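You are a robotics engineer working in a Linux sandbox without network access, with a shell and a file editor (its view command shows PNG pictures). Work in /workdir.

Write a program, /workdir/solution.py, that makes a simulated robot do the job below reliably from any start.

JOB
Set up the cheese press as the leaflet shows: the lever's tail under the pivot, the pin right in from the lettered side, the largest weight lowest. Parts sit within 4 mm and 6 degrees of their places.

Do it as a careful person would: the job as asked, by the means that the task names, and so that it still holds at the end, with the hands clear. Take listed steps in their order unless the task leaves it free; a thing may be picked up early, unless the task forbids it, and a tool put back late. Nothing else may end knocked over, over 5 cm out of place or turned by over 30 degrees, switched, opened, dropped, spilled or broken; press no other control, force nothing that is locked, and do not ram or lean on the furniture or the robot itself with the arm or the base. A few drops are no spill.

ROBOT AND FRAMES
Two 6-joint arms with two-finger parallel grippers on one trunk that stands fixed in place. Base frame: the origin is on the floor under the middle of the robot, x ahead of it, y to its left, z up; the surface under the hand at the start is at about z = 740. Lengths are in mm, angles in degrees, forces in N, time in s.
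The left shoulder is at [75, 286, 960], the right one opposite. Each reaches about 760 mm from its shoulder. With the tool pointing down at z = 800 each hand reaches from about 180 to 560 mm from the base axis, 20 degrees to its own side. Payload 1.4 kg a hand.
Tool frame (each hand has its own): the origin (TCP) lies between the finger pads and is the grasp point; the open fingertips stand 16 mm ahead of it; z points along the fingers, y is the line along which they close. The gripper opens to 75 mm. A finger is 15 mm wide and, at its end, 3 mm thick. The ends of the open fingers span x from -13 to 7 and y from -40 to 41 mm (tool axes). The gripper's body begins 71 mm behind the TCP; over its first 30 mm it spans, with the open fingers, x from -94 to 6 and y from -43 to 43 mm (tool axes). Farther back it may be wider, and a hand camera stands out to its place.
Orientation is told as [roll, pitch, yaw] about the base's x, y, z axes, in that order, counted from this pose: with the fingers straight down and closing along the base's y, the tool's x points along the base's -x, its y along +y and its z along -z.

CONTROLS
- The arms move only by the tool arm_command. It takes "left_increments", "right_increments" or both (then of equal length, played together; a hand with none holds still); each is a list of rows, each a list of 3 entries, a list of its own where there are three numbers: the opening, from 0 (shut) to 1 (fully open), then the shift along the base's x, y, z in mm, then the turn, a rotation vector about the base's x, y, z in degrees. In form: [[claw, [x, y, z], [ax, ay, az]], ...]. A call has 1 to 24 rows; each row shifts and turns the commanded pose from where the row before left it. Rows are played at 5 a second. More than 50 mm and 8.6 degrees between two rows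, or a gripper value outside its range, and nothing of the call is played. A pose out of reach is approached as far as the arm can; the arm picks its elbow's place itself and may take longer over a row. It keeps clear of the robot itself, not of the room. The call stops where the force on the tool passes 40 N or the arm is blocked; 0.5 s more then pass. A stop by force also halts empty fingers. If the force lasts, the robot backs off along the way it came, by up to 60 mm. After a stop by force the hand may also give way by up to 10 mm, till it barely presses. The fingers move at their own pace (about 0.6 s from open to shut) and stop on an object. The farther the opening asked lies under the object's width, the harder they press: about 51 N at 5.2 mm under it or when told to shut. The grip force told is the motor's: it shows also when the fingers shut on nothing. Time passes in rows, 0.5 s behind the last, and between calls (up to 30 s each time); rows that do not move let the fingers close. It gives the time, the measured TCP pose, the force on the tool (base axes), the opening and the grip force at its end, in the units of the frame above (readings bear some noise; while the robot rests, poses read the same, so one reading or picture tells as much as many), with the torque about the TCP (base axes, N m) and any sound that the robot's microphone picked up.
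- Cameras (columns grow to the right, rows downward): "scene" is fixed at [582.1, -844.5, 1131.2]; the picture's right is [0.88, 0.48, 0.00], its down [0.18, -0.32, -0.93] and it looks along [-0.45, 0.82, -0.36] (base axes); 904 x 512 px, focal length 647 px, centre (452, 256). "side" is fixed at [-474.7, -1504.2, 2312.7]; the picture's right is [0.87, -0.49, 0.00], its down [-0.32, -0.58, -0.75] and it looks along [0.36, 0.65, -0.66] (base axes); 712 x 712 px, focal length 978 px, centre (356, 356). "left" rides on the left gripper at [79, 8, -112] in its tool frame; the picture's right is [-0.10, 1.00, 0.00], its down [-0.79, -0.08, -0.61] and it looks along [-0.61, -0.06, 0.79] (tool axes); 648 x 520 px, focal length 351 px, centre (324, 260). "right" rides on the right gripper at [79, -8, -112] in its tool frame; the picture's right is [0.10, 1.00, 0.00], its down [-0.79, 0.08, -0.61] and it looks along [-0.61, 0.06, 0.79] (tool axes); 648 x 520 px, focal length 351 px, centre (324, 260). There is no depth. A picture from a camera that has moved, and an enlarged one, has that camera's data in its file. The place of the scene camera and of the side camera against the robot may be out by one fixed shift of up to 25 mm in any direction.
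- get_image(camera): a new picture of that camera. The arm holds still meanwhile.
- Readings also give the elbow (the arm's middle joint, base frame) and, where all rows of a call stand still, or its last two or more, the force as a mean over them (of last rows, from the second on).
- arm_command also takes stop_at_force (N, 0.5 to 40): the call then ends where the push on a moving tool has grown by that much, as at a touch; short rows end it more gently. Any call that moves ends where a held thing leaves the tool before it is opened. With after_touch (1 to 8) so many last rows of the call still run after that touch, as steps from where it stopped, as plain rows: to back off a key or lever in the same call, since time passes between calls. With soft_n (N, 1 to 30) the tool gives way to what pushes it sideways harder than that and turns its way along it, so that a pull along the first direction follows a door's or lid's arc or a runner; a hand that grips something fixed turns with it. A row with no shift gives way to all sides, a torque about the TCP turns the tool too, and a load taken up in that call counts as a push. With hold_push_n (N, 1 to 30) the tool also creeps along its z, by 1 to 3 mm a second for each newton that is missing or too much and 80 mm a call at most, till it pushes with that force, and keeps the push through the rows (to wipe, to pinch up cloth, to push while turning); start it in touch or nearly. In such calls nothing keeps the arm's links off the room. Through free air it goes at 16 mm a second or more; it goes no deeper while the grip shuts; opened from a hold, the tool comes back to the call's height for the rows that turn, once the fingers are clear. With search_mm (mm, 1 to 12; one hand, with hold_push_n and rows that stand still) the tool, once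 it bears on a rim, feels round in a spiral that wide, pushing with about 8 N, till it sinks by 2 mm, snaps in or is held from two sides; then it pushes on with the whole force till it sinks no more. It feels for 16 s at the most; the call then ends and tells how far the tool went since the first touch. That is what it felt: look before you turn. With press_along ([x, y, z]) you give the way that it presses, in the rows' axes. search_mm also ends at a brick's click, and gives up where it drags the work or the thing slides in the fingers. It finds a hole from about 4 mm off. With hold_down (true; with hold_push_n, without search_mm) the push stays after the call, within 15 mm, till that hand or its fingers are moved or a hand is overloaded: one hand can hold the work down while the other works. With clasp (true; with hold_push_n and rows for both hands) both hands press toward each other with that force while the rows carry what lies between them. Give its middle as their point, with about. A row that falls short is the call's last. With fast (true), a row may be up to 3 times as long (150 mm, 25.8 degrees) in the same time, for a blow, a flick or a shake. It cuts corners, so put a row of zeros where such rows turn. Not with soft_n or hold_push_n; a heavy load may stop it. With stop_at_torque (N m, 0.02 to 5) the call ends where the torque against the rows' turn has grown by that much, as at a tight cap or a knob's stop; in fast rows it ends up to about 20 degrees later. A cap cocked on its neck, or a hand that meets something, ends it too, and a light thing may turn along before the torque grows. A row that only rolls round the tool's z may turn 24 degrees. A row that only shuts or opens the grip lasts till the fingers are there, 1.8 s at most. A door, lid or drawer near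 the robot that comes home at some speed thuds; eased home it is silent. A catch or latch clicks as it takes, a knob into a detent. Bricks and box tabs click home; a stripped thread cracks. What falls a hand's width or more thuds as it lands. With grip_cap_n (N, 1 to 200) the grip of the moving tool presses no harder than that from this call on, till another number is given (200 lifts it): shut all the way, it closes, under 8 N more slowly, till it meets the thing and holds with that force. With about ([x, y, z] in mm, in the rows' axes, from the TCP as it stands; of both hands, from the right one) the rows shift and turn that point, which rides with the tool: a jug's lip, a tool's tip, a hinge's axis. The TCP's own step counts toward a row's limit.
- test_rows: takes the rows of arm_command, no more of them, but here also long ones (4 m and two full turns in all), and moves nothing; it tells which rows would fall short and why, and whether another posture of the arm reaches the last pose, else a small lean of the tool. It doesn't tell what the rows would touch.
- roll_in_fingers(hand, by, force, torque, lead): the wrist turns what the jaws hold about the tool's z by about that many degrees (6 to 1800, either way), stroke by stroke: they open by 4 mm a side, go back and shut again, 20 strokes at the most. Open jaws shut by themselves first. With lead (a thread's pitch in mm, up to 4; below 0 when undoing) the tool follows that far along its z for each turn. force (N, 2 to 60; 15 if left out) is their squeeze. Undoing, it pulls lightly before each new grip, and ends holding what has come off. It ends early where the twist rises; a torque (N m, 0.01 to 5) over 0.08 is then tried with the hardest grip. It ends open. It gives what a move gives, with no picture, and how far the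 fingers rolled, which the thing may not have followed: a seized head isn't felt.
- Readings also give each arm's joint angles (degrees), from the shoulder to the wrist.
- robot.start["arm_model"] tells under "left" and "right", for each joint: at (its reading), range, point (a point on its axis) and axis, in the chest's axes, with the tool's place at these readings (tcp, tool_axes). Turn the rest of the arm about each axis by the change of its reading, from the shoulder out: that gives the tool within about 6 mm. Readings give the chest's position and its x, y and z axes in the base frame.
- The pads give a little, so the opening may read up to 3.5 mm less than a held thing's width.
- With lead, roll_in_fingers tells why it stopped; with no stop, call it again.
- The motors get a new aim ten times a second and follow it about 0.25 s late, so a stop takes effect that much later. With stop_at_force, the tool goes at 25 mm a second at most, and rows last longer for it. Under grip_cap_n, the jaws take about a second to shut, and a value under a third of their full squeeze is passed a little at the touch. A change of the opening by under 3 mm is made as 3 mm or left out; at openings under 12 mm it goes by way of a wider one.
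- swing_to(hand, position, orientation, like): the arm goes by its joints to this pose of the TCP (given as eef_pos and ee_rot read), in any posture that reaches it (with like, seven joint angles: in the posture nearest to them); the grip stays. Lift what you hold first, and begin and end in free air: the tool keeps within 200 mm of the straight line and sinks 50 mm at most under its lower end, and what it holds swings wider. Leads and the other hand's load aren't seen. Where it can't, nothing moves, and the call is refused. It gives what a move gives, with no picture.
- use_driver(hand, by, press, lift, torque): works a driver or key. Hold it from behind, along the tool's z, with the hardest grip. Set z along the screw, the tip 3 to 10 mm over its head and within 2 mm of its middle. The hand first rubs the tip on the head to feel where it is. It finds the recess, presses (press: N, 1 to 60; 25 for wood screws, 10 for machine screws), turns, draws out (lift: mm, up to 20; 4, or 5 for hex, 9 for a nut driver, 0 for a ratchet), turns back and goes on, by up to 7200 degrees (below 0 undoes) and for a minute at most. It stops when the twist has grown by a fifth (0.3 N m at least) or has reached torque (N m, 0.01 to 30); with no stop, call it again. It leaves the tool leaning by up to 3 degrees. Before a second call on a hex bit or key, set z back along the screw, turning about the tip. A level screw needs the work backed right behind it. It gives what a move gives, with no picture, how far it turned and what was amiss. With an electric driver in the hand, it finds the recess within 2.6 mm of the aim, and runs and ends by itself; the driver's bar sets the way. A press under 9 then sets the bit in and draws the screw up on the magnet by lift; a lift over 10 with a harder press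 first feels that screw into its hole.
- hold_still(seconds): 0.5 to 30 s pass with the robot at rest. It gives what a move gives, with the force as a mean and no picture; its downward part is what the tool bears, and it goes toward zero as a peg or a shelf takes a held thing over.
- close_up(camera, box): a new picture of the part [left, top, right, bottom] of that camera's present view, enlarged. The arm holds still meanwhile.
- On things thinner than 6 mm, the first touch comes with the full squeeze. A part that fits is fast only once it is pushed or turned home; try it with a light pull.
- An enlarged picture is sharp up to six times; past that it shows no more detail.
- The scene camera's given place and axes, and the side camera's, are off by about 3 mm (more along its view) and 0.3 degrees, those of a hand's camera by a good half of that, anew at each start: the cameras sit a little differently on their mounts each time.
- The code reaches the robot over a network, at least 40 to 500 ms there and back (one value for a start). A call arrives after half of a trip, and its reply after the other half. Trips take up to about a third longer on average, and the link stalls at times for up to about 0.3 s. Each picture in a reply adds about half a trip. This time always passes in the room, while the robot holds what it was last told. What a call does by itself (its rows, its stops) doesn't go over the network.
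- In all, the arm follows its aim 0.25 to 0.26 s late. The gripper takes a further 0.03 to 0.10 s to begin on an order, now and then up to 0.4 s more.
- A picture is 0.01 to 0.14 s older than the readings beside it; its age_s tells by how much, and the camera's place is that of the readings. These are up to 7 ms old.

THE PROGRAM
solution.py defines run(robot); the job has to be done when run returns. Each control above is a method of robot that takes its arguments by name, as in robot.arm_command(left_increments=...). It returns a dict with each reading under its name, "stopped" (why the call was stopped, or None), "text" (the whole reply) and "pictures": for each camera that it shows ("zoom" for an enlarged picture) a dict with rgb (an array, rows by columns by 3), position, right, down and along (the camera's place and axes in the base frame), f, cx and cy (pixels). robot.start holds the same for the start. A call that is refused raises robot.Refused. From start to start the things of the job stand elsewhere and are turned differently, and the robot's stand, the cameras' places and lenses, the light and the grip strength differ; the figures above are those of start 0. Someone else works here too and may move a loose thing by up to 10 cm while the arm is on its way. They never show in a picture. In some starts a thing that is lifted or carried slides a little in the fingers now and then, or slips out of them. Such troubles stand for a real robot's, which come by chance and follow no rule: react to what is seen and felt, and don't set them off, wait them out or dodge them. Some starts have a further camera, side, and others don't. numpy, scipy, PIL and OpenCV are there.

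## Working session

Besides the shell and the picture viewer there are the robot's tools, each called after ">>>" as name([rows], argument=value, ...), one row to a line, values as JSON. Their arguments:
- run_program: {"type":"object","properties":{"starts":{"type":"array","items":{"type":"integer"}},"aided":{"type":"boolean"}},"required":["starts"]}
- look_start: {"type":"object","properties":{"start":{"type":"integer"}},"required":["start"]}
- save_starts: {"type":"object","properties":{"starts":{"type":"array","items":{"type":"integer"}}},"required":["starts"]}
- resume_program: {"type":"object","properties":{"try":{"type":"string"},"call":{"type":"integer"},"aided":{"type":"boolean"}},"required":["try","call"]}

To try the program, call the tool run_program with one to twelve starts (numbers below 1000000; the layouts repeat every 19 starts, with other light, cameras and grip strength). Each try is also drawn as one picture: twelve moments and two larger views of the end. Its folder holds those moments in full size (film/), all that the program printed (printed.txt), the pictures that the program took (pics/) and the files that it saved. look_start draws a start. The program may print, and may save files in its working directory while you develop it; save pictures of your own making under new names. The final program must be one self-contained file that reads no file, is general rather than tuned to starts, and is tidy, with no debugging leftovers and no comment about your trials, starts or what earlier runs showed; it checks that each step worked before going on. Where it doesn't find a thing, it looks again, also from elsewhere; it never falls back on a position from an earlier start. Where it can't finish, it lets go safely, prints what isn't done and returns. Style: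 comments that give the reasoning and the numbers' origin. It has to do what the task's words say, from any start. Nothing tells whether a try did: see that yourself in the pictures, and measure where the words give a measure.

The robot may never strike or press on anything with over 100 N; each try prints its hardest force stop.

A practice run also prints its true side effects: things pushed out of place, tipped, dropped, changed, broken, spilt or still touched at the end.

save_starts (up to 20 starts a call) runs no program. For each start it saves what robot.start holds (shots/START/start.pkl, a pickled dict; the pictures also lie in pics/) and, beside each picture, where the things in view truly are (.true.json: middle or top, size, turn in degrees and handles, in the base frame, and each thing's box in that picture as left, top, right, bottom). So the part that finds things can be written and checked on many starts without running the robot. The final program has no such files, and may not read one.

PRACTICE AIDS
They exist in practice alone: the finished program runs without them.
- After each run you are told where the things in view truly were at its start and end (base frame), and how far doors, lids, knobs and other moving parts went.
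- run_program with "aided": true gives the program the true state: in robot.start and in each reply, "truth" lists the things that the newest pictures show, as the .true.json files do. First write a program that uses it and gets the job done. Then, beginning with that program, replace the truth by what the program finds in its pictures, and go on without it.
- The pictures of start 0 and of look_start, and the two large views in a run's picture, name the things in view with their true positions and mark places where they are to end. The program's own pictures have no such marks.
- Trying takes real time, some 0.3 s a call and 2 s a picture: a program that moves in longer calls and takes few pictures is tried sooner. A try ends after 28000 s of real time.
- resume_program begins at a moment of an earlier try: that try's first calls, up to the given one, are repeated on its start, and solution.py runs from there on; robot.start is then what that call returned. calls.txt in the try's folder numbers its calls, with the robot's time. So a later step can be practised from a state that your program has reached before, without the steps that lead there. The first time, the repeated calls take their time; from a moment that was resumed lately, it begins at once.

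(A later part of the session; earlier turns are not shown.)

```bash
cd /workdir && cat src/a_geometry.py src/b_models.py src/c_chain.py
```

```text
"""Set up the lever cheese press in the order of its leaflet.

Every thing has a solid model.  One Kalman filter holds the poses of the things and the errors of
both arms, and corrects them from the edges in each picture.  Grips and ways are searched with the
arm's kinematics and the same models.  Lengths are in mm, angles in degrees; a pose is a 4 x 4 matrix.
"""
import copy
from collections import namedtuple
from functools import cached_property, lru_cache

import cv2
import numpy as np
from scipy.linalg import block_diag
from scipy.spatial import ConvexHull
from scipy.spatial.transform import Rotation

X, Y, Z = np.eye(3)
HANDS = {'left': 1, 'right': -1}    # with the sign of their side's y
TABLE = 740.0                       # height of the table top, from the task
DOWN = np.diag([-1.0, 1.0, -1.0])   # tool axes at roll = pitch = yaw = 0, from the task


class Failure(Exception):
    """A step did not work."""


# ---------------------------------------------------------------------------------------- geometry

def rot(vector):
    return Rotation.from_rotvec(vector, degrees=True).as_matrix()


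def rotvec(pose):
    return Rotation.from_matrix(pose[..., :3, :3]).as_rotvec(degrees=True)


def frame(place=(0, 0, 0), turn=(0, 0, 0)):
    """Pose from a place and a rotation vector (or a matrix that is nearly a rotation)."""
    pose, turn = np.eye(4), np.asarray(turn, float)
    pose[:3, :3] = Rotation.from_matrix(turn).as_matrix() if turn.ndim == 2 else rot(turn)
    pose[:3, 3] = place
    return pose


def hinge(point, axis, angles):
    """Poses that turn about a line by each of the angles."""
    k = np.cross(np.eye(3), axis)
    a = np.radians(np.asarray(angles, float))[..., None, None]
    poses = np.zeros(a.shape[:-2] + (4, 4))
    poses[..., :3, :3] = np.eye(3) + np.sin(a) * k + (1 - np.cos(a)) * (k @ k)
    poses[..., :3, 3] = point - poses[..., :3, :3] @ point
    poses[..., 3, 3] = 1
    return poses


def spin(angles):
    return hinge(np.zeros(3), Z, angles)


def inv(pose):
    return np.linalg.inv(pose)


def apply(pose, points):
    points = np.asarray(points, float)
    offset = pose[..., :3, 3] if points.ndim == 1 else pose[..., None, :3, 3]
    return points @ np.swapaxes(pose[..., :3, :3], -1, -2) + offset


def norm(vectors):
    return np.linalg.norm(vectors, axis=-1)


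def unit(vectors):
    vectors = np.asarray(vectors, float)
    return vectors / np.maximum(norm(vectors), 1e-12)[..., None]


def wrap(angles):
    return (angles + 180) % 360 - 180


def angle_about(axis, u, v):
    """Turn about the axis that brings u towards v."""
    sine = np.cross(u, v) @ axis
    return np.degrees(np.arctan2(sine, (u * v).sum(-1) - (u @ axis) * (v @ axis)))


def yaw_of(pose):
    return np.degrees(np.arctan2(pose[1, 0], pose[0, 0]))


def tilt_of(pose):
    return np.degrees(np.arccos(np.clip(pose[2, 2], -1, 1)))


def least_turn(u, v):
    """The smallest rotation that brings direction u onto direction v."""
    axis = unit(np.cross(u, v))
    return rot(axis * angle_about(axis, np.asarray(u, float), np.asarray(v, float)))


def nudged(pose, change):
    """The pose shifted and turned about its own origin, both in its parent's axes."""
    return frame(pose[:3, 3] + change[:3], rot(change[3:]) @ pose[:3, :3])


def difference(a, b):
    """The change that nudges pose a into pose b."""
    return np.r_[b[:3, 3] - a[:3, 3], rotvec(b @ inv(a))]


def between(a, b, share):
    return nudged(a, share * difference(a, b))


def raised(pose, height):
    return frame(Z * height) @ pose


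def twist_map(point, axes):
    """Maps a small shift and turn about a point, in these axes, to a twist about the origin."""
    turn = np.radians(axes)
    return np.block([[axes, np.cross(point, turn.T).T], [np.zeros((3, 3)), turn]])


def spaced(low, high, step):
    return np.linspace(low, high, int(np.ceil(abs(high - low) / step)) + 1)


def circle(radius, z, step):
    a = spaced(0, 2 * np.pi, step / max(radius, step))[:-1]
    return np.c_[radius * np.cos(a), radius * np.sin(a), np.full(len(a), z)]


UPRIGHT, ALONG_X, ALONG_Y = frame(), frame(turn=90 * Y), frame(turn=-90 * X)


class Shape:
    """Solid pieces (they hide and collide), points on their skin, and the edges that show.

    An edge has a weight: 1 for a rim or an outline, less for a crease or a foot in its own shadow.
    """
    FINE = 0.4      # edge points lie this far apart: about a pixel of a hand camera at the fingers
    COARSE = 5.0    # skin points lie this far apart

    def __init__(self):
        self.hulls, self.tubes, self.sides = [], [], []
        self.skin = np.zeros((0, 3))
        self.edges = np.zeros((0, 7))   # point, tangent, weight

    @cached_property
    def middle(self):
        return (self.skin.min(0) + self.skin.max(0)) / 2

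    @cached_property
    def radius(self):
        return norm(self.skin - self.middle).max()

    @cached_property
    def paint(self):
        """Points that have the thing's colour."""
        return self.skin

    def hull(self, corners):
        self.hulls.append(np.unique(ConvexHull(corners).equations.round(4), axis=0))
        self.skin = np.vstack([self.skin, corners])
        return self

    def box(self, low, high, step=COARSE):
        self.hulls.append(np.c_[np.vstack([-np.eye(3), np.eye(3)]), np.r_[low, np.negative(high)]])
        grid = np.stack(np.meshgrid(*(spaced(a, b, step) for a, b in zip(low, high))), -1).reshape(-1, 3)
        self.skin = np.vstack([self.skin, grid[((grid == low) | (grid == high)).any(1)]])
        return self

    def tube(self, inner, outer, z0, z1, at=UPRIGHT):
        self.tubes.append((inv(at), inner, outer, z0, z1))
        rings = [circle(r, z, self.COARSE) for r in spaced(inner, outer, 2 * self.COARSE) for z in (z0, z1)]
        rings += [circle(outer, z, self.COARSE) for z in spaced(z0, z1, 2 * self.COARSE)[1:-1]]
        self.skin = np.vstack([self.skin, apply(at, np.vstack(rings))])
        return self

    def path(self, corners, weight=1.0, closed=False):
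        corners = np.array(corners, float)
        for a, b in list(zip(corners, np.roll(corners, -1, 0)))[:None if closed else -1]:
            self.edges = np.vstack([self.edges, self.line(a, b, weight)])
        return self

    def ring(self, radius, z, weight=1.0, at=UPRIGHT):
        points = circle(radius, z, self.FINE)
        tangents = unit(np.cross(Z, points)) @ at[:3, :3].T
        self.edges = np.vstack([self.edges, np.c_[apply(at, points), tangents, np.full(len(points), weight)]])
        return self

    def side(self, r0, z0, r1, z1, at=UPRIGHT):
        """The outline of a cylinder or cone, which depends on the eye."""
        self.sides.append((at, r0, z0, r1, z1))
        return self

    def drum(self, inner, outer, z0, z1, foot=0.3, at=UPRIGHT):
        self.tube(inner, outer, z0, z1, at).side(outer, z0, outer, z1, at).ring(outer, z1, 1.0, at)
        return self.ring(outer, z0, foot, at) if foot else self

    def line(self, a, b, weight):
        share = spaced(0, 1, self.FINE / norm(b - a))[1:-1, None]
        return np.c_[a + share * (b - a), np.tile(np.r_[unit(b - a), weight], (len(share), 1))]

    def edges_from(self, eye):
        edges = [self.edges]
        for at, r0, z0, r1, z1 in self.sides:
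            x, y, z = apply(inv(at), eye)
            cosine = (r0 + (r1 - r0) * (z - z0) / (z1 - z0)) / max(np.hypot(x, y), 1e-6)
            if abs(cosine) < 1:
                for a in np.arctan2(y, x) + np.arccos(cosine) * np.array([1, -1]):
                    out = np.array([np.cos(a), np.sin(a), 0])
                    edges.append(self.line(apply(at, r0 * out + z0 * Z), apply(at, r1 * out + z1 * Z), 1.0))
        return np.vstack(edges)

    def hides(self, points, eye, grow=-0.3):
        """Which lines of sight pass through the solid; shrunk a little, it leaves its own edges free."""
        rays, hidden = eye - points, np.zeros(len(points), bool)
        for planes in self.hulls:
            slope = rays @ planes[:, :3].T + 1e-9
            cut = (grow - points @ planes[:, :3].T - planes[:, 3]) / slope
            enter, leave = np.where(slope < 0, cut, 0).max(1), np.where(slope > 0, cut, 1).min(1)
            hidden |= enter.clip(0) < leave.clip(None, 1)
        for into, inner, outer, z0, z1 in self.tubes:
            p, v = apply(into, points), rays @ into[:3, :3].T + 1e-9
            cuts = (np.array([[z0 - grow], [z1 + grow]]) - p[:, 2]) / v[:, 2]
            enter, leave = cuts.min(0).clip(0), cuts.max(0).clip(None, 1)
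            p, v = p[:, :2], v[:, :2]
            nearest = np.clip(-(p * v).sum(1) / (v * v).sum(1), enter, np.maximum(enter, leave))
            radii = norm(p + np.array([nearest, enter, leave])[..., None] * v)
            hidden |= (enter < leave) & (radii[0] < outer + grow) & (radii.max(0) > inner - grow * (inner > 0))
        return hidden

    def distance(self, points):
        """Distance of points from the solid, negative inside (exact for boxes and tubes)."""
        gaps = [points @ planes[:, :3].T + planes[:, 3] for planes in self.hulls]
        for into, inner, outer, z0, z1 in self.tubes:
            p = apply(into, points)
            r = np.hypot(p[:, 0], p[:, 1])
            radial = np.maximum(inner - r, r - outer) if inner else r - outer
            gaps.append(np.c_[radial, np.maximum(z0 - p[:, 2], p[:, 2] - z1)])
        return np.min([norm(g.clip(0)) + g.max(1).clip(None, 0) for g in gaps], 0)


class Balls:
    """A solid made of balls (x, y, z, radius), for the parts of the robot."""

    def __init__(self, balls):
        self.centres, self.radii = balls[:, :3], balls[:, 3]
        self.middle = self.centres.mean(0)
        self.radius = (norm(self.centres - self.middle) + self.radii).max()

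    def hides(self, points, eye, grow):
        rays, offsets = (points - eye)[:, None], self.centres - eye
        share = ((rays * offsets).sum(-1) / (rays * rays).sum(-1)).clip(0, 1)
        return (norm(share[..., None] * rays - offsets) < self.radii + grow).any(1)

    def distance(self, points):
        return (norm(points[:, None] - self.centres) - self.radii).min(1)


# ------------------------------------------------------------------------------------------ models
# All sizes of the kit and of the hand were measured in enlarged pictures.  A thing's origin is the
# middle of its foot, unless its function says otherwise.

def rectangle(x0, x1, y, z):
    return [[x0, -y, z], [x1, -y, z], [x1, y, z], [x0, y, z]]


def base_shape():
    """Origin on the table under the mold's axis; x runs along the lever, the lettered side is -y."""
    s = Shape().box([-110, -75, 0], [210, 75, 22], 12)
    s.path(rectangle(-110, 210, 75, 21.5), closed=True).path(rectangle(-110, 210, 75, 0.5), 0.3, True)
    # The post: its slot is 18 wide, begins at z = 127 and has a back wall at x = -98.
    s.box([-110, -24.5, 22], [-70, 24.5, 127], 10).box([-110, -9, 127], [-98, 9, 185], 10)
    s.box([-110, -24.5, 127], [-70, -9, 185], 10).box([-110, 9, 127], [-70, 24.5, 185], 10)
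    half = [(-110, 24.5), (-70, 24.5), (-70, 9), (-98, 9)]
    s.path([[x, y, 185] for x, y in half] + [[x, -y, 185] for x, y in half[::-1]], closed=True)
    s.path([[-70, -9, 127], [-70, 9, 127]])
    pivot = frame([-83, 0, 168.5]) @ ALONG_Y
    s.tube(0, 5, -26.5, 26.5, pivot).side(5, -9, 5, 9, pivot)
    for sign in (1, -1):
        s.ring(5, sign * 26.3, 1.0, pivot)
        for x, y in half[:3]:
            s.path([[x, sign * y, 22], [x, sign * y, 185]], 1.0 if y > 9 else 0.5)
        for x in (-47.4, 47.4):
            peg = frame([x, sign * 47.4, 0])
            s.tube(0, 4, 22, 31, peg).side(4, 22, 4, 30.5, peg).ring(4, 22, 1.0, peg).ring(3.5, 31, 0.5, peg)
    return s


def pan_shape():
    s = Shape().drum(59, 62.2, 3, 18).tube(0, 59.5, 0, 4)
    return s.ring(59.3, 17.7).ring(59, 4, 0.3)


def plate_shape():
    s = Shape().drum(0, 57.5, 0, 5).drum(48, 51, 5, 20)
    return s.ring(48.3, 19.7, 0.6).ring(48, 5, 0.3)


def mold_shape():
    """The curd fills it up to z = 45."""
    s = Shape().drum(43, 46.7, 0, 68).tube(0, 44, 0, 45)
    return s.ring(43, 67, 0.7).ring(43, 45, 0.3)


def follower_shape():
    return Shape().drum(0, 42, 0, 12).drum(11.5, 20, 12, 36).ring(11.5, 34.5).ring(13, 36, 0.3)


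def plunger_shape():
    """The lever passes along x; the holes lie along y at z = 62."""
    s = Shape().drum(0, 11, 0, 38).box([-14, -17, 38], [14, 17, 50])
    s.box([-14, -17, 50], [14, -8.7, 76]).box([-14, 8.7, 50], [14, 17, 76])
    half = [(17, 38), (17, 76), (8.7, 76), (8.7, 50)]
    fork = half + [(-y, z) for y, z in half[::-1]]
    for x in (-14, 14):
        s.path([[x, y, z] for y, z in fork], closed=True)
    for y, z in fork:
        s.path([[-14, y, z], [14, y, z]])
    for y in (-17, -8.7, 8.7, 17):
        s.ring(4.3, y, 1.5, frame([0, 0, 62]) @ ALONG_Y)
    return s


def lever_shape():
    """Origin under its hole, x from the tail to the spike.  Its long edges weigh less: they fit either way round."""
    s = Shape().box([-97, -8, 0], [195, 8, 24])
    for x in (-93.5, 195):
        s.path([[x, -8, 0], [x, -8, 24], [x, 8, 24], [x, 8, 0]], 1.0 if x > 0 else 0.7)
    for y in (-8, 8):
        s.path([[-93.5, y, 24], [195, y, 24]], 0.4).path([[-93.5, y, 0], [195, y, 0]], 0.25)
        s.ring(4.3, y, 1.5, frame([0, 0, 12]) @ ALONG_Y)
    spike = frame([SPIKE, 0, 0])
    s.drum(0, 15, 24, 26, 0, spike).tube(0, 4, 26, 74, spike).side(4, 26, 4, 72, spike)
    return s.ring(2.2, 74, 0.3, spike)


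def pin_shape():
    """Origin on its axis under the head, x towards the tip; the head's flats face z."""
    a = np.radians(np.arange(0, 360, 60))
    back, front = (np.c_[np.full(6, x), 10.4 * np.cos(a), 10.4 * np.sin(a)] for x in (-18, 0))
    s = Shape().hull(np.vstack([back, front])).path(back, closed=True).path(front, closed=True)
    for p, q in zip(back, front):
        s.path([p, q])
    s.skin = np.vstack([s.skin] + [(back + (x + 18) * X) * [1, 0.99, 0.99] for x in (-15, -12, -9, -6, -3)])
    s.paint = s.skin[12:]   # the shank is of steel
    return s.tube(0, 3.5, 0, 40, ALONG_X).side(3.5, 0, 3.5, 37, ALONG_X).side(3.5, 37, 1.3, 42, ALONG_X)


def weight_shape(radius):
    return Shape().drum(4.5, radius, 0, 14).ring(4.5, 12.5).ring(6, 14, 0.3)


def board_shape():
    s = Shape().box([-110, -150, 0], [110, 150, 10], 20)
    return s.path(rectangle(-110, 110, 150, 9.7), closed=True).path(rectangle(-110, 110, 150, 0.3), 0.3, True)


def holder_shape():
    """The ring on the right parts board that the plunger may stand in."""
    return Shape().drum(12, 20, 0, 14).ring(12, 14)


def leaflet_shape():
    """Origin under the middle of the sheet's lower edge; the sheet leans back along x."""
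    sheet = np.array([[0, -210, 4], [0, 210, 4], [151, 210, 264], [151, -210, 264]], float)
    s = Shape().hull(np.vstack([sheet, [[193, y, 0] for y in (-210, 0, 210)]])).path(sheet, closed=True)
    s.skin = np.array([[151 * h, y, 5 + 260 * h] for h in spaced(0.03, 0.97, 0.08) for y in spaced(-203, 203, 30)])
    return s


@lru_cache(maxsize=8)
def hand_shape(opening):
    """What the hand hides and shows, in the tool frame; a finger is a thin triangle with its back towards -x."""
    s = Shape().box([-100, -45, -100], [10, 45, -64], 40).tube(0, 32, -190, -100, frame([-45, 0, 0]))
    back = [(5.3, 0, 15.8), (-5.6, 0, 15.8), (-19, 0, 0.3), (-29.2, 0, -16), (-42, 0, -35.7)]
    side = [(5.3, 3.2, 13.8), (6.8, 5.6, -7.7), (7.4, 7, -15.7), (9.8, 17.8, -47.7)]
    waist = [back[3], side[2], (7.4, 0, -16), (-29.2, 3, -16)]
    root = [(10, 0, -64), (10, 22.5, -62), (-60, 0, -64), (-60, 22, -64)]
    for sign in (1, -1):
        tip, middle, end, back_edge, side_edge = ((np.array(corners) + Y * opening / 2) * [1, sign, 1]
                                                  for corners in (back[:3] + side[:2], waist, root, back, side))
        s.hull(np.vstack([tip, middle])).hull(np.vstack([middle, end])).path(back_edge).path(side_edge)
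    return s


def hand_balls(opening, side):
    """The hand with its camera as balls (x, y, z, radius) in the tool frame."""
    balls = []
    for z in (14.2, 11, 7, 2, -3, -9, -16, -24, -33, -43, -55):
        half = np.interp(-z, [-14, 8, 16, 55], [1.6, 2.8, 3.5, 11])
        back = np.interp(-z, [-15.8, -0.3, 16, 29, 40, 45], [-6, -19.5, -32, -50, -72, -96])
        front = np.interp(-z, [-14, 55], [5.3, 10])
        for x in spaced(back + half, front - half, max(5, 2 * half)):
            balls += [(x, sign * (opening / 2 + half), z, half) for sign in (1, -1)]
    balls += [(x, y, -80, 18) for x in (-90, -63, -37, -10) for y in (-33, 0, 33)]
    balls += [(-45, 0, z, 33) for z in (-115, -145, -175)] + [(-90, 0, -110, 20)]
    balls += [(x, 4 * side, -125, 8) for x in (0, 15, 30, 45, 60, 72)] + [(89, 9 * side, -123, 18)]
    return np.array(balls, float)


SPIKE = 170.0   # the spike's place along the lever
WEIGHTS = {'large weight': 29.0, 'medium weight': 24.0, 'small weight': 19.0}
SHAPES = {'base': base_shape(), 'pan': pan_shape(), 'plate': plate_shape(), 'mold': mold_shape(),
          'follower': follower_shape(), 'plunger': plunger_shape(), 'lever': lever_shape(), 'pin': pin_shape(),
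          **{name: weight_shape(radius) for name, radius in WEIGHTS.items()},
          'left board': board_shape(), 'right board': board_shape(), 'holder': holder_shape(),
          'leaflet': leaflet_shape()}
ROUND = ('pan', 'plate', 'mold', 'follower', 'holder', *WEIGHTS)
FLOORS = {'left board': (-110, 110, 150, 10), 'right board': (-110, 110, 150, 10), 'base': (-110, 210, 75, 22)}
# The blocks on the parts boards that the lever and the pin lie on or between, in the axes of those two.
RESTS = {'lever': Shape().box([-60, -17, 0], [-40, 17, 8]).box([100, -17, 0], [120, 17, 8]),
         'pin': Shape().box([21, -12, -9], [29, 12, -3.5])}
# The beam with the mast and the feet of both arms on it, in the chest's axes.
TRUNK = Shape().box([-140, -450, -160], [140, 450, -95], 200).tube(0, 35, -95, 520)
TRUNK.tube(0, 55, -95, 40, frame([60, 300, 0])).tube(0, 55, -95, 40, frame([60, -300, 0]))

# Colours as ranges of CIE L, a, b, wide enough for shade and for a camera's cast.  The table
# (a about -9) falls into none of them.
WOOD, GREY = ((25, 100), (-6, 14), (7, 45)), ((30, 100), (-4.5, 5), (-14, 13))
IRON, BROWN = ((8, 80), (-4.5, 5), (-16, 7)), ((12, 88), (5, 45), (3, 55))
BLUE, BRASS = ((8, 80), (-12, 25), (-70, -14)), ((20, 100), (-18, 18), (28, 95))
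ANY = ((0, 100), (-128, 128), (-128, 128))
COLOURS = {'base': WOOD, 'pan': GREY, 'plate': BLUE, 'mold': GREY, 'follower': BROWN, 'plunger': WOOD,
           'lever': BROWN, 'pin': BRASS, **{name: IRON for name in WEIGHTS}, 'left board': WOOD,
           'right board': WOOD, 'holder': BROWN, 'leaflet': GREY, 'left': ANY, 'right': ANY}


# -------------------------------------------------------------------------------------- kinematics

class Chain:
    """One arm: a turning base, three parallel joints, and a wrist that swings and rolls."""
    USED = [0, 1, 3, 4, 5, 6]   # the third entry of the readings is no joint

    def __init__(self, model, chest):
        self.points = apply(chest, model['point'])[self.USED]
        self.axes = unit(np.array(model['axis'])[self.USED] @ chest[:3, :3].T)
        self.zero = np.array(model['at'])[self.USED]
        self.low, self.high = np.array(model['range'])[self.USED].T
        self.home = chest @ frame(model['tcp'], np.transpose(model['tool_axes']))
        # The last two axes meet in the wrist point.
        self.wrist = self.points[5] + self.axes[5] * ((self.points[4] - self.points[5]) @ self.axes[5])

    def links(self, joints):
        """How each link has moved from the model's posture: (..., 6, 4, 4)."""
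        turns = np.asarray(joints) - self.zero
        poses = [np.eye(4)]
        for j in range(6):
            poses.append(poses[-1] @ hinge(self.points[j], self.axes[j], turns[..., j]))
        return np.stack(poses[1:], -3)

    def tool(self, joints):
        return self.links(joints)[..., 5, :, :] @ self.home

    def lines(self, joints):
        """A point on each joint's axis, and its direction."""
        links = self.links(joints)
        points, axes = (np.einsum('...jab,jb->...ja', links[..., :3, :3], v) for v in (self.points, self.axes))
        return points + links[..., :3, 3], axes

    def solve(self, poses):
        """Joint angles (elbow up) for tool poses, and how many mm of reach are to spare."""
        p, a = self.points, self.axes
        change = poses @ inv(self.home)
        wrist = apply(change, self.wrist)
        ahead = np.cross(a[1], Z)
        aside = np.clip((self.wrist - p[0]) @ a[1] / norm((wrist - p[0])[..., :2]), -1, 1)
        base = angle_about(a[0], ahead, wrist - p[0]) - np.degrees(np.arcsin(aside)) * a[0][2]
        change = hinge(p[0], a[0], -base) @ change
        last = change[..., :3, :3] @ a[5]
        swing = np.degrees(np.arcsin(np.clip(last @ a[1], -1, 1)) - np.arcsin(a[5] @ a[1]))
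        swing = swing * np.sign(np.cross(a[4], a[5]) @ a[1])
        swung = hinge(p[4], a[4], swing)
        pitch = angle_about(a[1], swung[..., :3, :3] @ a[5], last)
        pitched = hinge(p[3], a[1], pitch)
        rest = inv(pitched @ swung) @ change
        roll = angle_about(a[5], a[4], rest[..., :3, :3] @ a[4])
        span = apply(change, self.wrist) - apply(pitched, self.wrist) + p[3] - p[1]
        upper, fore = p[2] - p[1], p[3] - p[2]
        cosine = (norm(span) ** 2 - upper @ upper - fore @ fore) / (2 * norm(upper) * norm(fore))
        elbow = np.degrees(np.arccos(np.clip(cosine, -1, 1))) - angle_about(a[1], upper, fore)
        shoulder = angle_about(a[1], apply(hinge(p[2], a[1], elbow), p[3]) - p[1], span)
        joints = self.zero + np.stack([base, shoulder, elbow, pitch - shoulder - elbow, swing, roll], -1)
        middle = (self.low + self.high) / 2
        return wrap(joints - middle) + middle, norm(upper) + norm(fore) - norm(span)

    def freedom(self, joints):
        """Degrees to the nearest joint limit."""
        return np.minimum(joints - self.low, self.high - joints).min(-1)

    def balls(self, joints):
        """Upper arm, forearm and wrist motors as balls (..., n, 4); sizes as seen in the pictures."""
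        links = self.links(joints)
        p = [apply(links[..., j, :, :], self.points[j]) for j in range(6)]
        wrist = apply(links[..., 4, :, :], self.wrist)
        centres = [p[1] + (p[2] - p[1]) * t for t in (0.4, 0.6, 0.8, 1)]
        centres += [p[2] + (p[3] - p[2]) * t for t in (0.2, 0.4, 0.6, 0.8, 1)]
        centres += [(p[3] + p[4]) / 2, p[4] + (p[4] - wrist) * 0.5, wrist]
        centres = np.stack(centres, -2)
        radii = np.array([35, 35, 40, 55, 45, 32, 32, 35, 45, 40, 42, 35.0])
        return np.concatenate([centres, np.broadcast_to(radii[:, None], centres.shape[:-1] + (1,))], -1)
```

```bash
cd /workdir && cat src/d_view.py src/e_belief.py
```

```text
# ---------------------------------------------------------------------------------------- pictures

def thinned(rows, count):
    """At most so many rows, evenly chosen."""
    return rows[np.linspace(0, len(rows) - 1, min(count, len(rows))).astype(int)]


def hidden(points, eye, solids):
    """Which points the solids (shape, pose, margin) hide from the eye."""
    result = np.zeros(len(points), bool)
    for shape, pose, margin in solids:
        middle, rays = apply(pose, shape.middle) - eye, unit(points - eye)
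        near = ~result & (norm(np.cross(rays, middle)) < shape.radius + margin)
        if near.any():
            into = inv(pose)
            result[near] = shape.hides(apply(into, points[near]), apply(into, eye), margin)
    return result


class View:
    """A picture, with the posture that the arms had when it was taken.  Points are in camera axes."""
    FAINT = 1.5     # a slope of so many Lab units a pixel counts as half an edge; grain stays under 1

    def __init__(self, camera, picture, posture):
        self.camera, self.posture = camera + ' camera', posture
        self.focal, self.centre = picture['f'], np.array([picture['cx'], picture['cy']]) - 0.5
        self.lab = cv2.cvtColor(picture['rgb'].astype(np.float32) / 255, cv2.COLOR_RGB2Lab)
        self.size = np.array(self.lab.shape[1::-1])
        self.cache = {}

    def project(self, points):
        return points[..., :2] * (self.focal / np.maximum(points[..., 2:], 1)) + self.centre

    def shows(self, points):
        pixels = self.project(points)
        return (points[..., 2] > 30) & ((pixels > 3) & (pixels < self.size - 4)).all(-1)

    @staticmethod
    def read(image, pixels, border=cv2.BORDER_CONSTANT):
        """The image's values at rows of pixels."""
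        pixels = pixels.astype(np.float32)
        return np.concatenate([cv2.remap(image, pixels[i:i + 30000], None, cv2.INTER_LINEAR, borderMode=border)
                               for i in range(0, len(pixels), 30000)])

    def smooth(self, blur):
        """The picture blurred, with hue counting for more than shade."""
        return cv2.GaussianBlur(self.lab * np.float32([1, 1.5, 1.5]), (0, 0), blur)

    def field(self, blur):
        """Edge direction as cosine and sine of its double angle, of length 1 at a clear edge."""
        level = round(2 * np.log2(max(blur, 1)))
        if level not in self.cache:
            blur = 2 ** (level / 2)
            image = self.smooth(0.6 * blur)
            u, v = cv2.Sobel(image, -1, 1, 0) / 8, cv2.Sobel(image, -1, 0, 1) / 8
            power = (u * u + v * v).sum(2, keepdims=True) + self.FAINT ** 2 * min(1, 2.5 / blur) ** 2
            field = np.dstack([(u * u - v * v).sum(2), (2 * u * v).sum(2)]) / power
            self.cache[level] = cv2.GaussianBlur(field, (0, 0), 0.5 * blur)
        return self.cache[level]

    def colour(self, name):
        """1 where the picture has the thing's colour."""
        if COLOURS[name] not in self.cache:
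            low, high = np.transpose(COLOURS[name])
            lab = cv2.GaussianBlur(self.lab, (0, 0), 1)
            self.cache[COLOURS[name]] = ((lab >= low) & (lab <= high)).all(2).astype(np.float32)
        return self.cache[COLOURS[name]]

    def edge_near(self, pixels, normals, reach):
        """Offset along each normal of the nearest clear edge, and its clearness from 0 to 1."""
        blur = max(0.7, round(reach / 4, 1))
        if ('smooth', blur) not in self.cache:
            self.cache['smooth', blur] = self.smooth(blur)
        steps = np.linspace(-reach, reach, 21)
        along, across = normals[:, None, ::-1] * [blur, -blur], normals[:, None] * blur
        line = pixels[:, None] + steps[:, None] * normals[:, None]
        rise = sum(sign * self.read(self.cache['smooth', blur], line + sign * across + k * along, cv2.BORDER_REPLICATE)
                   for sign in (1, -1) for k in (-2, 0, 2))
        rise = norm(rise) / 3
        before, at, after = rise[:, :-2], rise[:, 1:-1], rise[:, 2:]
        clear = ((at >= before) & (at > after)) * at ** 2 / (at ** 2 + (4 * self.FAINT) ** 2)
        best = np.arange(len(at)), (clear * np.exp(-2 * (steps[1:-1] / reach) ** 2)).argmax(1)
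        vertex = 0.5 * (before - after)[best] / np.minimum((before - 2 * at + after)[best], -1e-6)
        return steps[1:-1][best[1]] + reach / 10 * vertex.clip(-1, 1), clear[best]


class Outline:
    """The edges and the skin of a shape that a picture shows, at a pose in camera axes."""

    def __init__(self, view, shape, pose, solids=(), count=400):
        edges = shape.edges_from(inv(pose)[:3, 3])
        points, tangents = apply(pose, edges[:, :3]), edges[:, 3:6] @ pose[:3, :3].T
        strides = view.project(points + shape.FINE * tangents) - view.project(points)
        length = np.cumsum(norm(strides) * view.shows(points))
        self.spacing = max(3.0, length[-1] / count)
        keep = np.flatnonzero(np.diff(length // self.spacing, prepend=0))
        eye, itself = np.zeros(3), (shape, pose, -0.3)
        keep = keep[~hidden(points[keep], eye, [itself, *solids])]
        self.points, self.weights = points[keep], edges[keep, 6]
        self.normals = unit(strides[keep, ::-1] * [-1, 1])
        self.doubled = np.c_[self.normals[:, 0] ** 2 - self.normals[:, 1] ** 2, 2 * self.normals.prod(1)]
        self.length = self.spacing * self.weights.sum()     # in pixels
        skin = apply(pose, thinned(shape.paint, count // 2))
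        skin = skin[~hidden(skin, eye, [itself])]
        self.skin = skin[view.shows(skin) & ~hidden(skin, eye, solids)]
        self.share = len(self.skin) / max(len(skin), 1)     # so much of the shape is in plain view
        self.view, self.origin = view, pose[:3, 3]

    def slopes(self, points):
        """How the pixels of points move with a shift and a turn of the shape: (n, 2, 6)."""
        x, y, z = points.T
        pinhole = np.moveaxis([[1 / z, 0 * z, -x / z ** 2], [0 * z, 1 / z, -y / z ** 2]], 2, 0) * self.view.focal
        return np.dstack([pinhole, np.radians(np.cross((points - self.origin)[:, None], pinhole))])

    def normal_slopes(self):
        return np.einsum('ni,nij->nj', self.normals, self.slopes(self.points))

    def edge_score(self, pixels, blur, mask=None):
        """From -1 to 1: how well the edges, put at each row of pixels, lie along those of the picture."""
        field, weights = self.view.read(self.view.field(blur), pixels), self.weights / self.weights.sum()
        if mask is None:
            return field.reshape(len(pixels), -1) @ (self.doubled * weights[:, None]).ravel()
        seen = self.view.read(mask, pixels)
        return (np.einsum('pnk,nk->pn', field, self.doubled) * seen) @ weights / np.sqrt(np.maximum(seen @ weights, 0.2))


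class Fit:
    """A thing's pose in camera axes, fitted to a picture from a guess with a covariance."""
    LEAST = 40      # pixels of edge that a fit needs

    def __init__(self, view, name, guess, cov, solids):
        self.view, self.name, self.solids = view, name, solids
        self.pose, self.quality = guess, 0.0
        self.shape = solids_shape(name, view)
        if self.search(cov) and self.refine(guess, np.linalg.inv(cov)):
            self.judge()

    def trace(self, count):
        self.outline = Outline(self.view, self.shape, self.pose, self.solids, count)
        self.length, self.share = self.outline.length, self.outline.share
        return self.length > self.LEAST

    def search(self, cov):
        """Try poses at random, then ever closer round the best ones in an ever sharper picture."""
        if not self.trace(300):
            return False
        view, outline, random = self.view, self.outline, np.random.default_rng(0)
        root = np.linalg.cholesky(cov)
        _, spreads, axes = np.linalg.svd(outline.normal_slopes() @ root, full_matrices=False)
        spreads, root = spreads / np.sqrt(len(outline.points)), root @ axes.T
        skin = thinned(outline.skin, 30)
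        points = np.vstack([outline.points, skin])
        pixels, slopes = view.project(points), (outline.slopes(points) @ root).reshape(-1, len(spreads))
        blur, n = np.clip(spreads[0] / 2.5, 1.4, 8), len(outline.points)
        tries = 1.4 * random.normal(size=(int(np.clip(150 * np.prod(1 + spreads / blur), 400, 5000)), len(spreads)))
        for blur in np.maximum(blur / 1.6 ** np.arange(2 + int(np.log(blur / 1.4) / np.log(1.6))), 1.4):
            moved = pixels + (tries @ slopes.T).reshape(len(tries), -1, 2)
            score = outline.edge_score(moved[:, :n], blur) - 0.004 * (tries ** 2).sum(1)
            if len(skin):
                score += 0.2 * view.read(view.colour(self.name), moved[:, n:]).mean(1)
            best = tries[np.argsort(-score)[:25]]
            jitter = random.normal(size=(24, *best.shape)) * np.minimum(0.6, 0.5 * blur / (spreads + 1e-9))
            tries = np.vstack([best, *(best + jitter)])
        self.pose = nudged(self.pose, root @ best[0])
        return True

    def refine(self, guess, stiffness):
        """Pull the outline onto the nearest edges; keep the equations for the filter."""
        for reach in (4, 3, 2.5, 2.5):
            if not self.trace(500):
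                return False
            outline = self.outline
            # Edges are found to half a pixel, and the models are true to 0.25 mm.
            noise = np.hypot(0.5, 0.25 * self.view.focal / np.median(outline.points[:, 2]))
            reach *= max(1, noise / 0.8)
            offsets, clear = self.view.edge_near(self.view.project(outline.points), outline.normals, reach)
            weights = outline.weights * clear / (1 + (2.5 * offsets / reach) ** 2) ** 2
            # Neighbours along an edge err alike, so all points together count as 40 at the most.
            weights = np.sqrt(weights / (1 + weights.sum() / 40))[:, None] / noise
            rows = np.linalg.qr(weights * np.c_[outline.normal_slopes(), offsets], mode='r')
            self.slopes, self.offsets, self.at = rows[:6, :6], rows[:6, 6], self.pose
            pull = self.slopes.T @ self.offsets - stiffness @ difference(guess, self.pose)
            self.pose = nudged(self.pose, np.linalg.solve(self.slopes.T @ self.slopes + stiffness, pull))
        self.met = clear * np.exp(-(offsets / (2 * noise)) ** 2)
        return True

    def judge(self):
        view, outline = self.view, self.outline
        self.edges = np.average(self.met, weights=outline.weights)
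        self.aligned = outline.edge_score(view.project(outline.points)[None], 1.4)[0]
        self.colour = view.read(view.colour(self.name), view.project(outline.skin)[None]).mean() if len(outline.skin) > 4 else 0.5
        self.quality = (self.edges + self.aligned) / 2 * min(1, 0.6 + self.colour)


def solids_shape(name, view):
    return hand_shape(view.posture[name][1]) if name in HANDS else SHAPES[name]


# ------------------------------------------------------------------------------------------ belief

def tool_pose(reading, hand):
    turn = Rotation.from_euler('xyz', reading[hand + '_ee_rot'], degrees=True).as_matrix()
    return frame(reading[hand + '_eef_pos'], turn @ DOWN)


def camera_pose(picture):
    return frame(picture['position'], np.transpose([picture['right'], picture['down'], picture['along']]))


def spread(shift, turn):
    """Covariance of a pose from the standard deviations (one or three) of its shift and its turn."""
    return np.diag(np.r_[np.ones(3) * shift, np.ones(3) * turn] ** 2)


class Belief:
    """A Kalman filter over a tree of poses: things, tools and cameras, each given against its parent.

    A tool hangs on its arm's root by the joint readings, which are off by an offset and by a sag that
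    grows with the load's lever.  What these two do not explain is the tool's own small pose.
    """
    WOBBLE = spread(1.0, 0.25)  # what was left when such a model was fitted to pictures of the kit
    GATE = 45.0                 # chi-square of up to six values; past it a measurement is no mere noise

    def __init__(self, start):
        self.chest = frame(start['chest position'], np.transpose(start['chest axes']))
        self.chains = {hand: Chain(start['arm_model'][hand], self.chest) for hand in HANDS}
        self.posture = self.posture_of(start)
        self.mean, self.parent, self.slot, self.cov = {}, {}, {}, np.zeros((0, 0))
        # Spreads follow the task's figures for the cameras and the readings.
        self.set('scene camera', camera_pose(start['pictures']['scene']), spread(15, 0.3))
        for hand, side in HANDS.items():
            self.set(hand + ' root', frame(), spread(6, 0.3))
            self.set(hand + ' offsets', np.zeros(6), spread(1.2, 3))
            self.set(hand + ' sag', np.zeros(6), spread(0.5, 0.5))
            self.set(hand, frame(), self.WOBBLE)
            mount = inv(tool_pose(start, hand)) @ camera_pose(start['pictures'][hand])
            self.set(hand + ' camera', mount, spread(1.8, 0.2), hand)
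            # The tool's place is read about right in the middle of the work, whatever the offsets are.
            middle = frame([400, 300 * side, 880], DOWN)
            twists = self.jacobian(hand, self.chains[hand].solve(middle)[0])
            moves = twists[:3] + np.cross(twists[3:].T, middle[:3, 3]).T
            root = self.slot[hand + ' root'][:3]
            moves[:, root] = 0
            self.transform(root, np.eye(len(self.cov))[root] - moves)

    def posture_of(self, reading):
        """Joint angles and opening of each arm; the pose is read more finely than the joints are."""
        return {hand: (self.chains[hand].solve(tool_pose(reading, hand))[0], reading[hand + '_opening'])
                for hand in HANDS}

    def assume(self, posture):
        """Take up a new posture.

        A tool's own small pose is forgotten over some 15 degrees of joint travel, and a part of it
        (the 0.5 mm of noise in the readings) with any move.
        """
        for hand in HANDS:
            travel = np.abs(posture[hand][0] - self.posture[hand][0]).max()
            kept = 0.85 * np.exp(-travel / 15) if travel > 0.005 else 1.0
            self.mean[hand] = between(frame(), self.mean[hand], kept)
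            self.transform(self.slot[hand], kept * np.eye(len(self.cov))[self.slot[hand]])
            self.loosen(hand, (1 - kept ** 2) * self.WOBBLE)
        self.posture = posture

    def set(self, node, mean, cov, parent=None):
        """Enter a node anew, unrelated to the others."""
        if node not in self.slot:
            self.slot[node] = len(self.cov) + np.arange(6)
            self.cov = block_diag(self.cov, cov)
        self.cov[self.slot[node]] = self.cov[:, self.slot[node]] = 0
        self.mean[node], self.parent[node] = mean, parent
        self.loosen(node, cov)

    def loosen(self, node, cov):
        self.cov[np.ix_(self.slot[node], self.slot[node])] += cov

    def transform(self, slots, rows):
        """Make these errors linear functions of all errors."""
        self.cov[slots] = rows @ self.cov
        self.cov[:, slots] = self.cov @ rows.T

    def copy(self):
        twin = copy.copy(self)
        twin.mean, twin.parent, twin.slot, twin.cov = dict(self.mean), dict(self.parent), dict(self.slot), self.cov.copy()
        return twin

    def things(self):
        return [name for name in self.mean if name in SHAPES]

    def levers(self, hand, joints):
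        """The lever of a load at the tool about each joint, in units of 400 mm."""
        points, axes = self.chains[hand].lines(joints)
        return (np.cross(self.chains[hand].tool(joints)[..., None, :3, 3] - points, -Z) * axes).sum(-1) / 400

    def bent(self, hand, joints):
        """The true joint angles for these readings."""
        return joints + self.mean[hand + ' offsets'] + self.mean[hand + ' sag'] * self.levers(hand, joints)

    def flange(self, hand, joints=None):
        joints = self.posture[hand][0] if joints is None else joints
        return self.mean[hand + ' root'] @ self.chains[hand].tool(self.bent(hand, joints))

    def joints_for(self, hand, poses):
        """The joint readings at which the tool truly has these poses, and the reach to spare."""
        true, spare = self.chains[hand].solve(inv(self.mean[hand + ' root']) @ poses @ inv(self.mean[hand]))
        joints = true - self.mean[hand + ' offsets']
        return joints + true - self.bent(hand, joints), spare

    def parent_pose(self, node):
        return self.flange(node) if node in HANDS else self.pose(self.parent[node])

    def pose(self, node):
        return frame() if node is None else self.parent_pose(node) @ self.mean[node]

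    def jacobian(self, node, joints=None):
        """Maps the errors of all nodes to this node's twist about the origin."""
        if node is None:
            return np.zeros((6, len(self.cov)))
        if node in HANDS:
            joints = self.posture[node][0] if joints is None else joints
            parent, root = self.flange(node, joints), self.mean[node + ' root']
            points, axes = self.chains[node].lines(self.bent(node, joints))
            points, axes = apply(root, points), np.radians(axes @ root[:3, :3].T)
            twists = self.jacobian(node + ' root')
            twists[:, self.slot[node + ' offsets']] = np.c_[np.cross(points, axes), axes].T
            twists[:, self.slot[node + ' sag']] = twists[:, self.slot[node + ' offsets']] * self.levers(node, joints)
        else:
            parent, twists = self.parent_pose(node), self.jacobian(self.parent[node])
        twists[:, self.slot[node]] = twist_map(apply(parent, self.mean[node][:3, 3]), parent[:3, :3])
        return twists

    def relative(self, node, other):
        """A node's pose in another's axes, and the map from all errors to its shift and turn there."""
        pose, base = self.pose(node), self.pose(other)
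        twists = self.jacobian(node) - self.jacobian(other)
        return inv(base) @ pose, np.linalg.solve(twist_map(pose[:3, 3], base[:3, :3]), twists)

    def attach(self, node, parent):
        """From now on the node moves with this parent."""
        self.mean[node], rows = self.relative(node, parent)
        self.parent[node] = parent
        self.transform(self.slot[node], rows)

    def update(self, node, other, at, slopes, offsets, noise):
        """Take in: slopes @ (the node's pose in the other's axes, less `at`) = offsets.  False if unlikely."""
        before = self.mean
        for rounds in range(3):
            pose, rows = self.relative(node, other)
            rows = slopes @ rows
            miss = offsets - slopes @ difference(at, pose) + (rows @ step if rounds else 0)
            weight = np.linalg.inv(rows @ self.cov @ rows.T + noise)
            gain = self.cov @ rows.T @ weight
            step = gain @ miss
            self.mean = {key: (nudged if mean.ndim == 2 else np.add)(mean, step[self.slot[key]])
                         for key, mean in before.items()}
        self.surprise = miss @ weight @ miss
        if self.surprise > self.GATE:
            self.mean = before
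            return False
        self.cov = self.cov - gain @ rows @ self.cov
        self.cov = (self.cov + self.cov.T) / 2
        return True

    def observe(self, fit):
        """Take in a fit.  Its edges share errors of light and model, which more edges do not lessen."""
        distance = norm(fit.at[:3, 3])
        sight = unit(fit.at[:3, 3])
        floor = spread(0.1 + 0.2 * distance / fit.view.focal, np.degrees(0.25 / fit.shape.radius))
        floor[:3, :3] += np.outer(sight, sight) * (0.2 * distance / fit.shape.radius) ** 2
        noise = np.eye(6) + fit.slopes @ floor @ fit.slopes.T
        return self.update(fit.name, fit.view.camera, fit.at, fit.slopes, fit.offsets, noise)

    def constrain(self, node, other, pose, shift, turn):
        """Take in that the node has this pose in the other's axes, within these standard deviations."""
        return self.update(node, other, pose, np.eye(6), np.zeros(6), spread(shift, turn))
```

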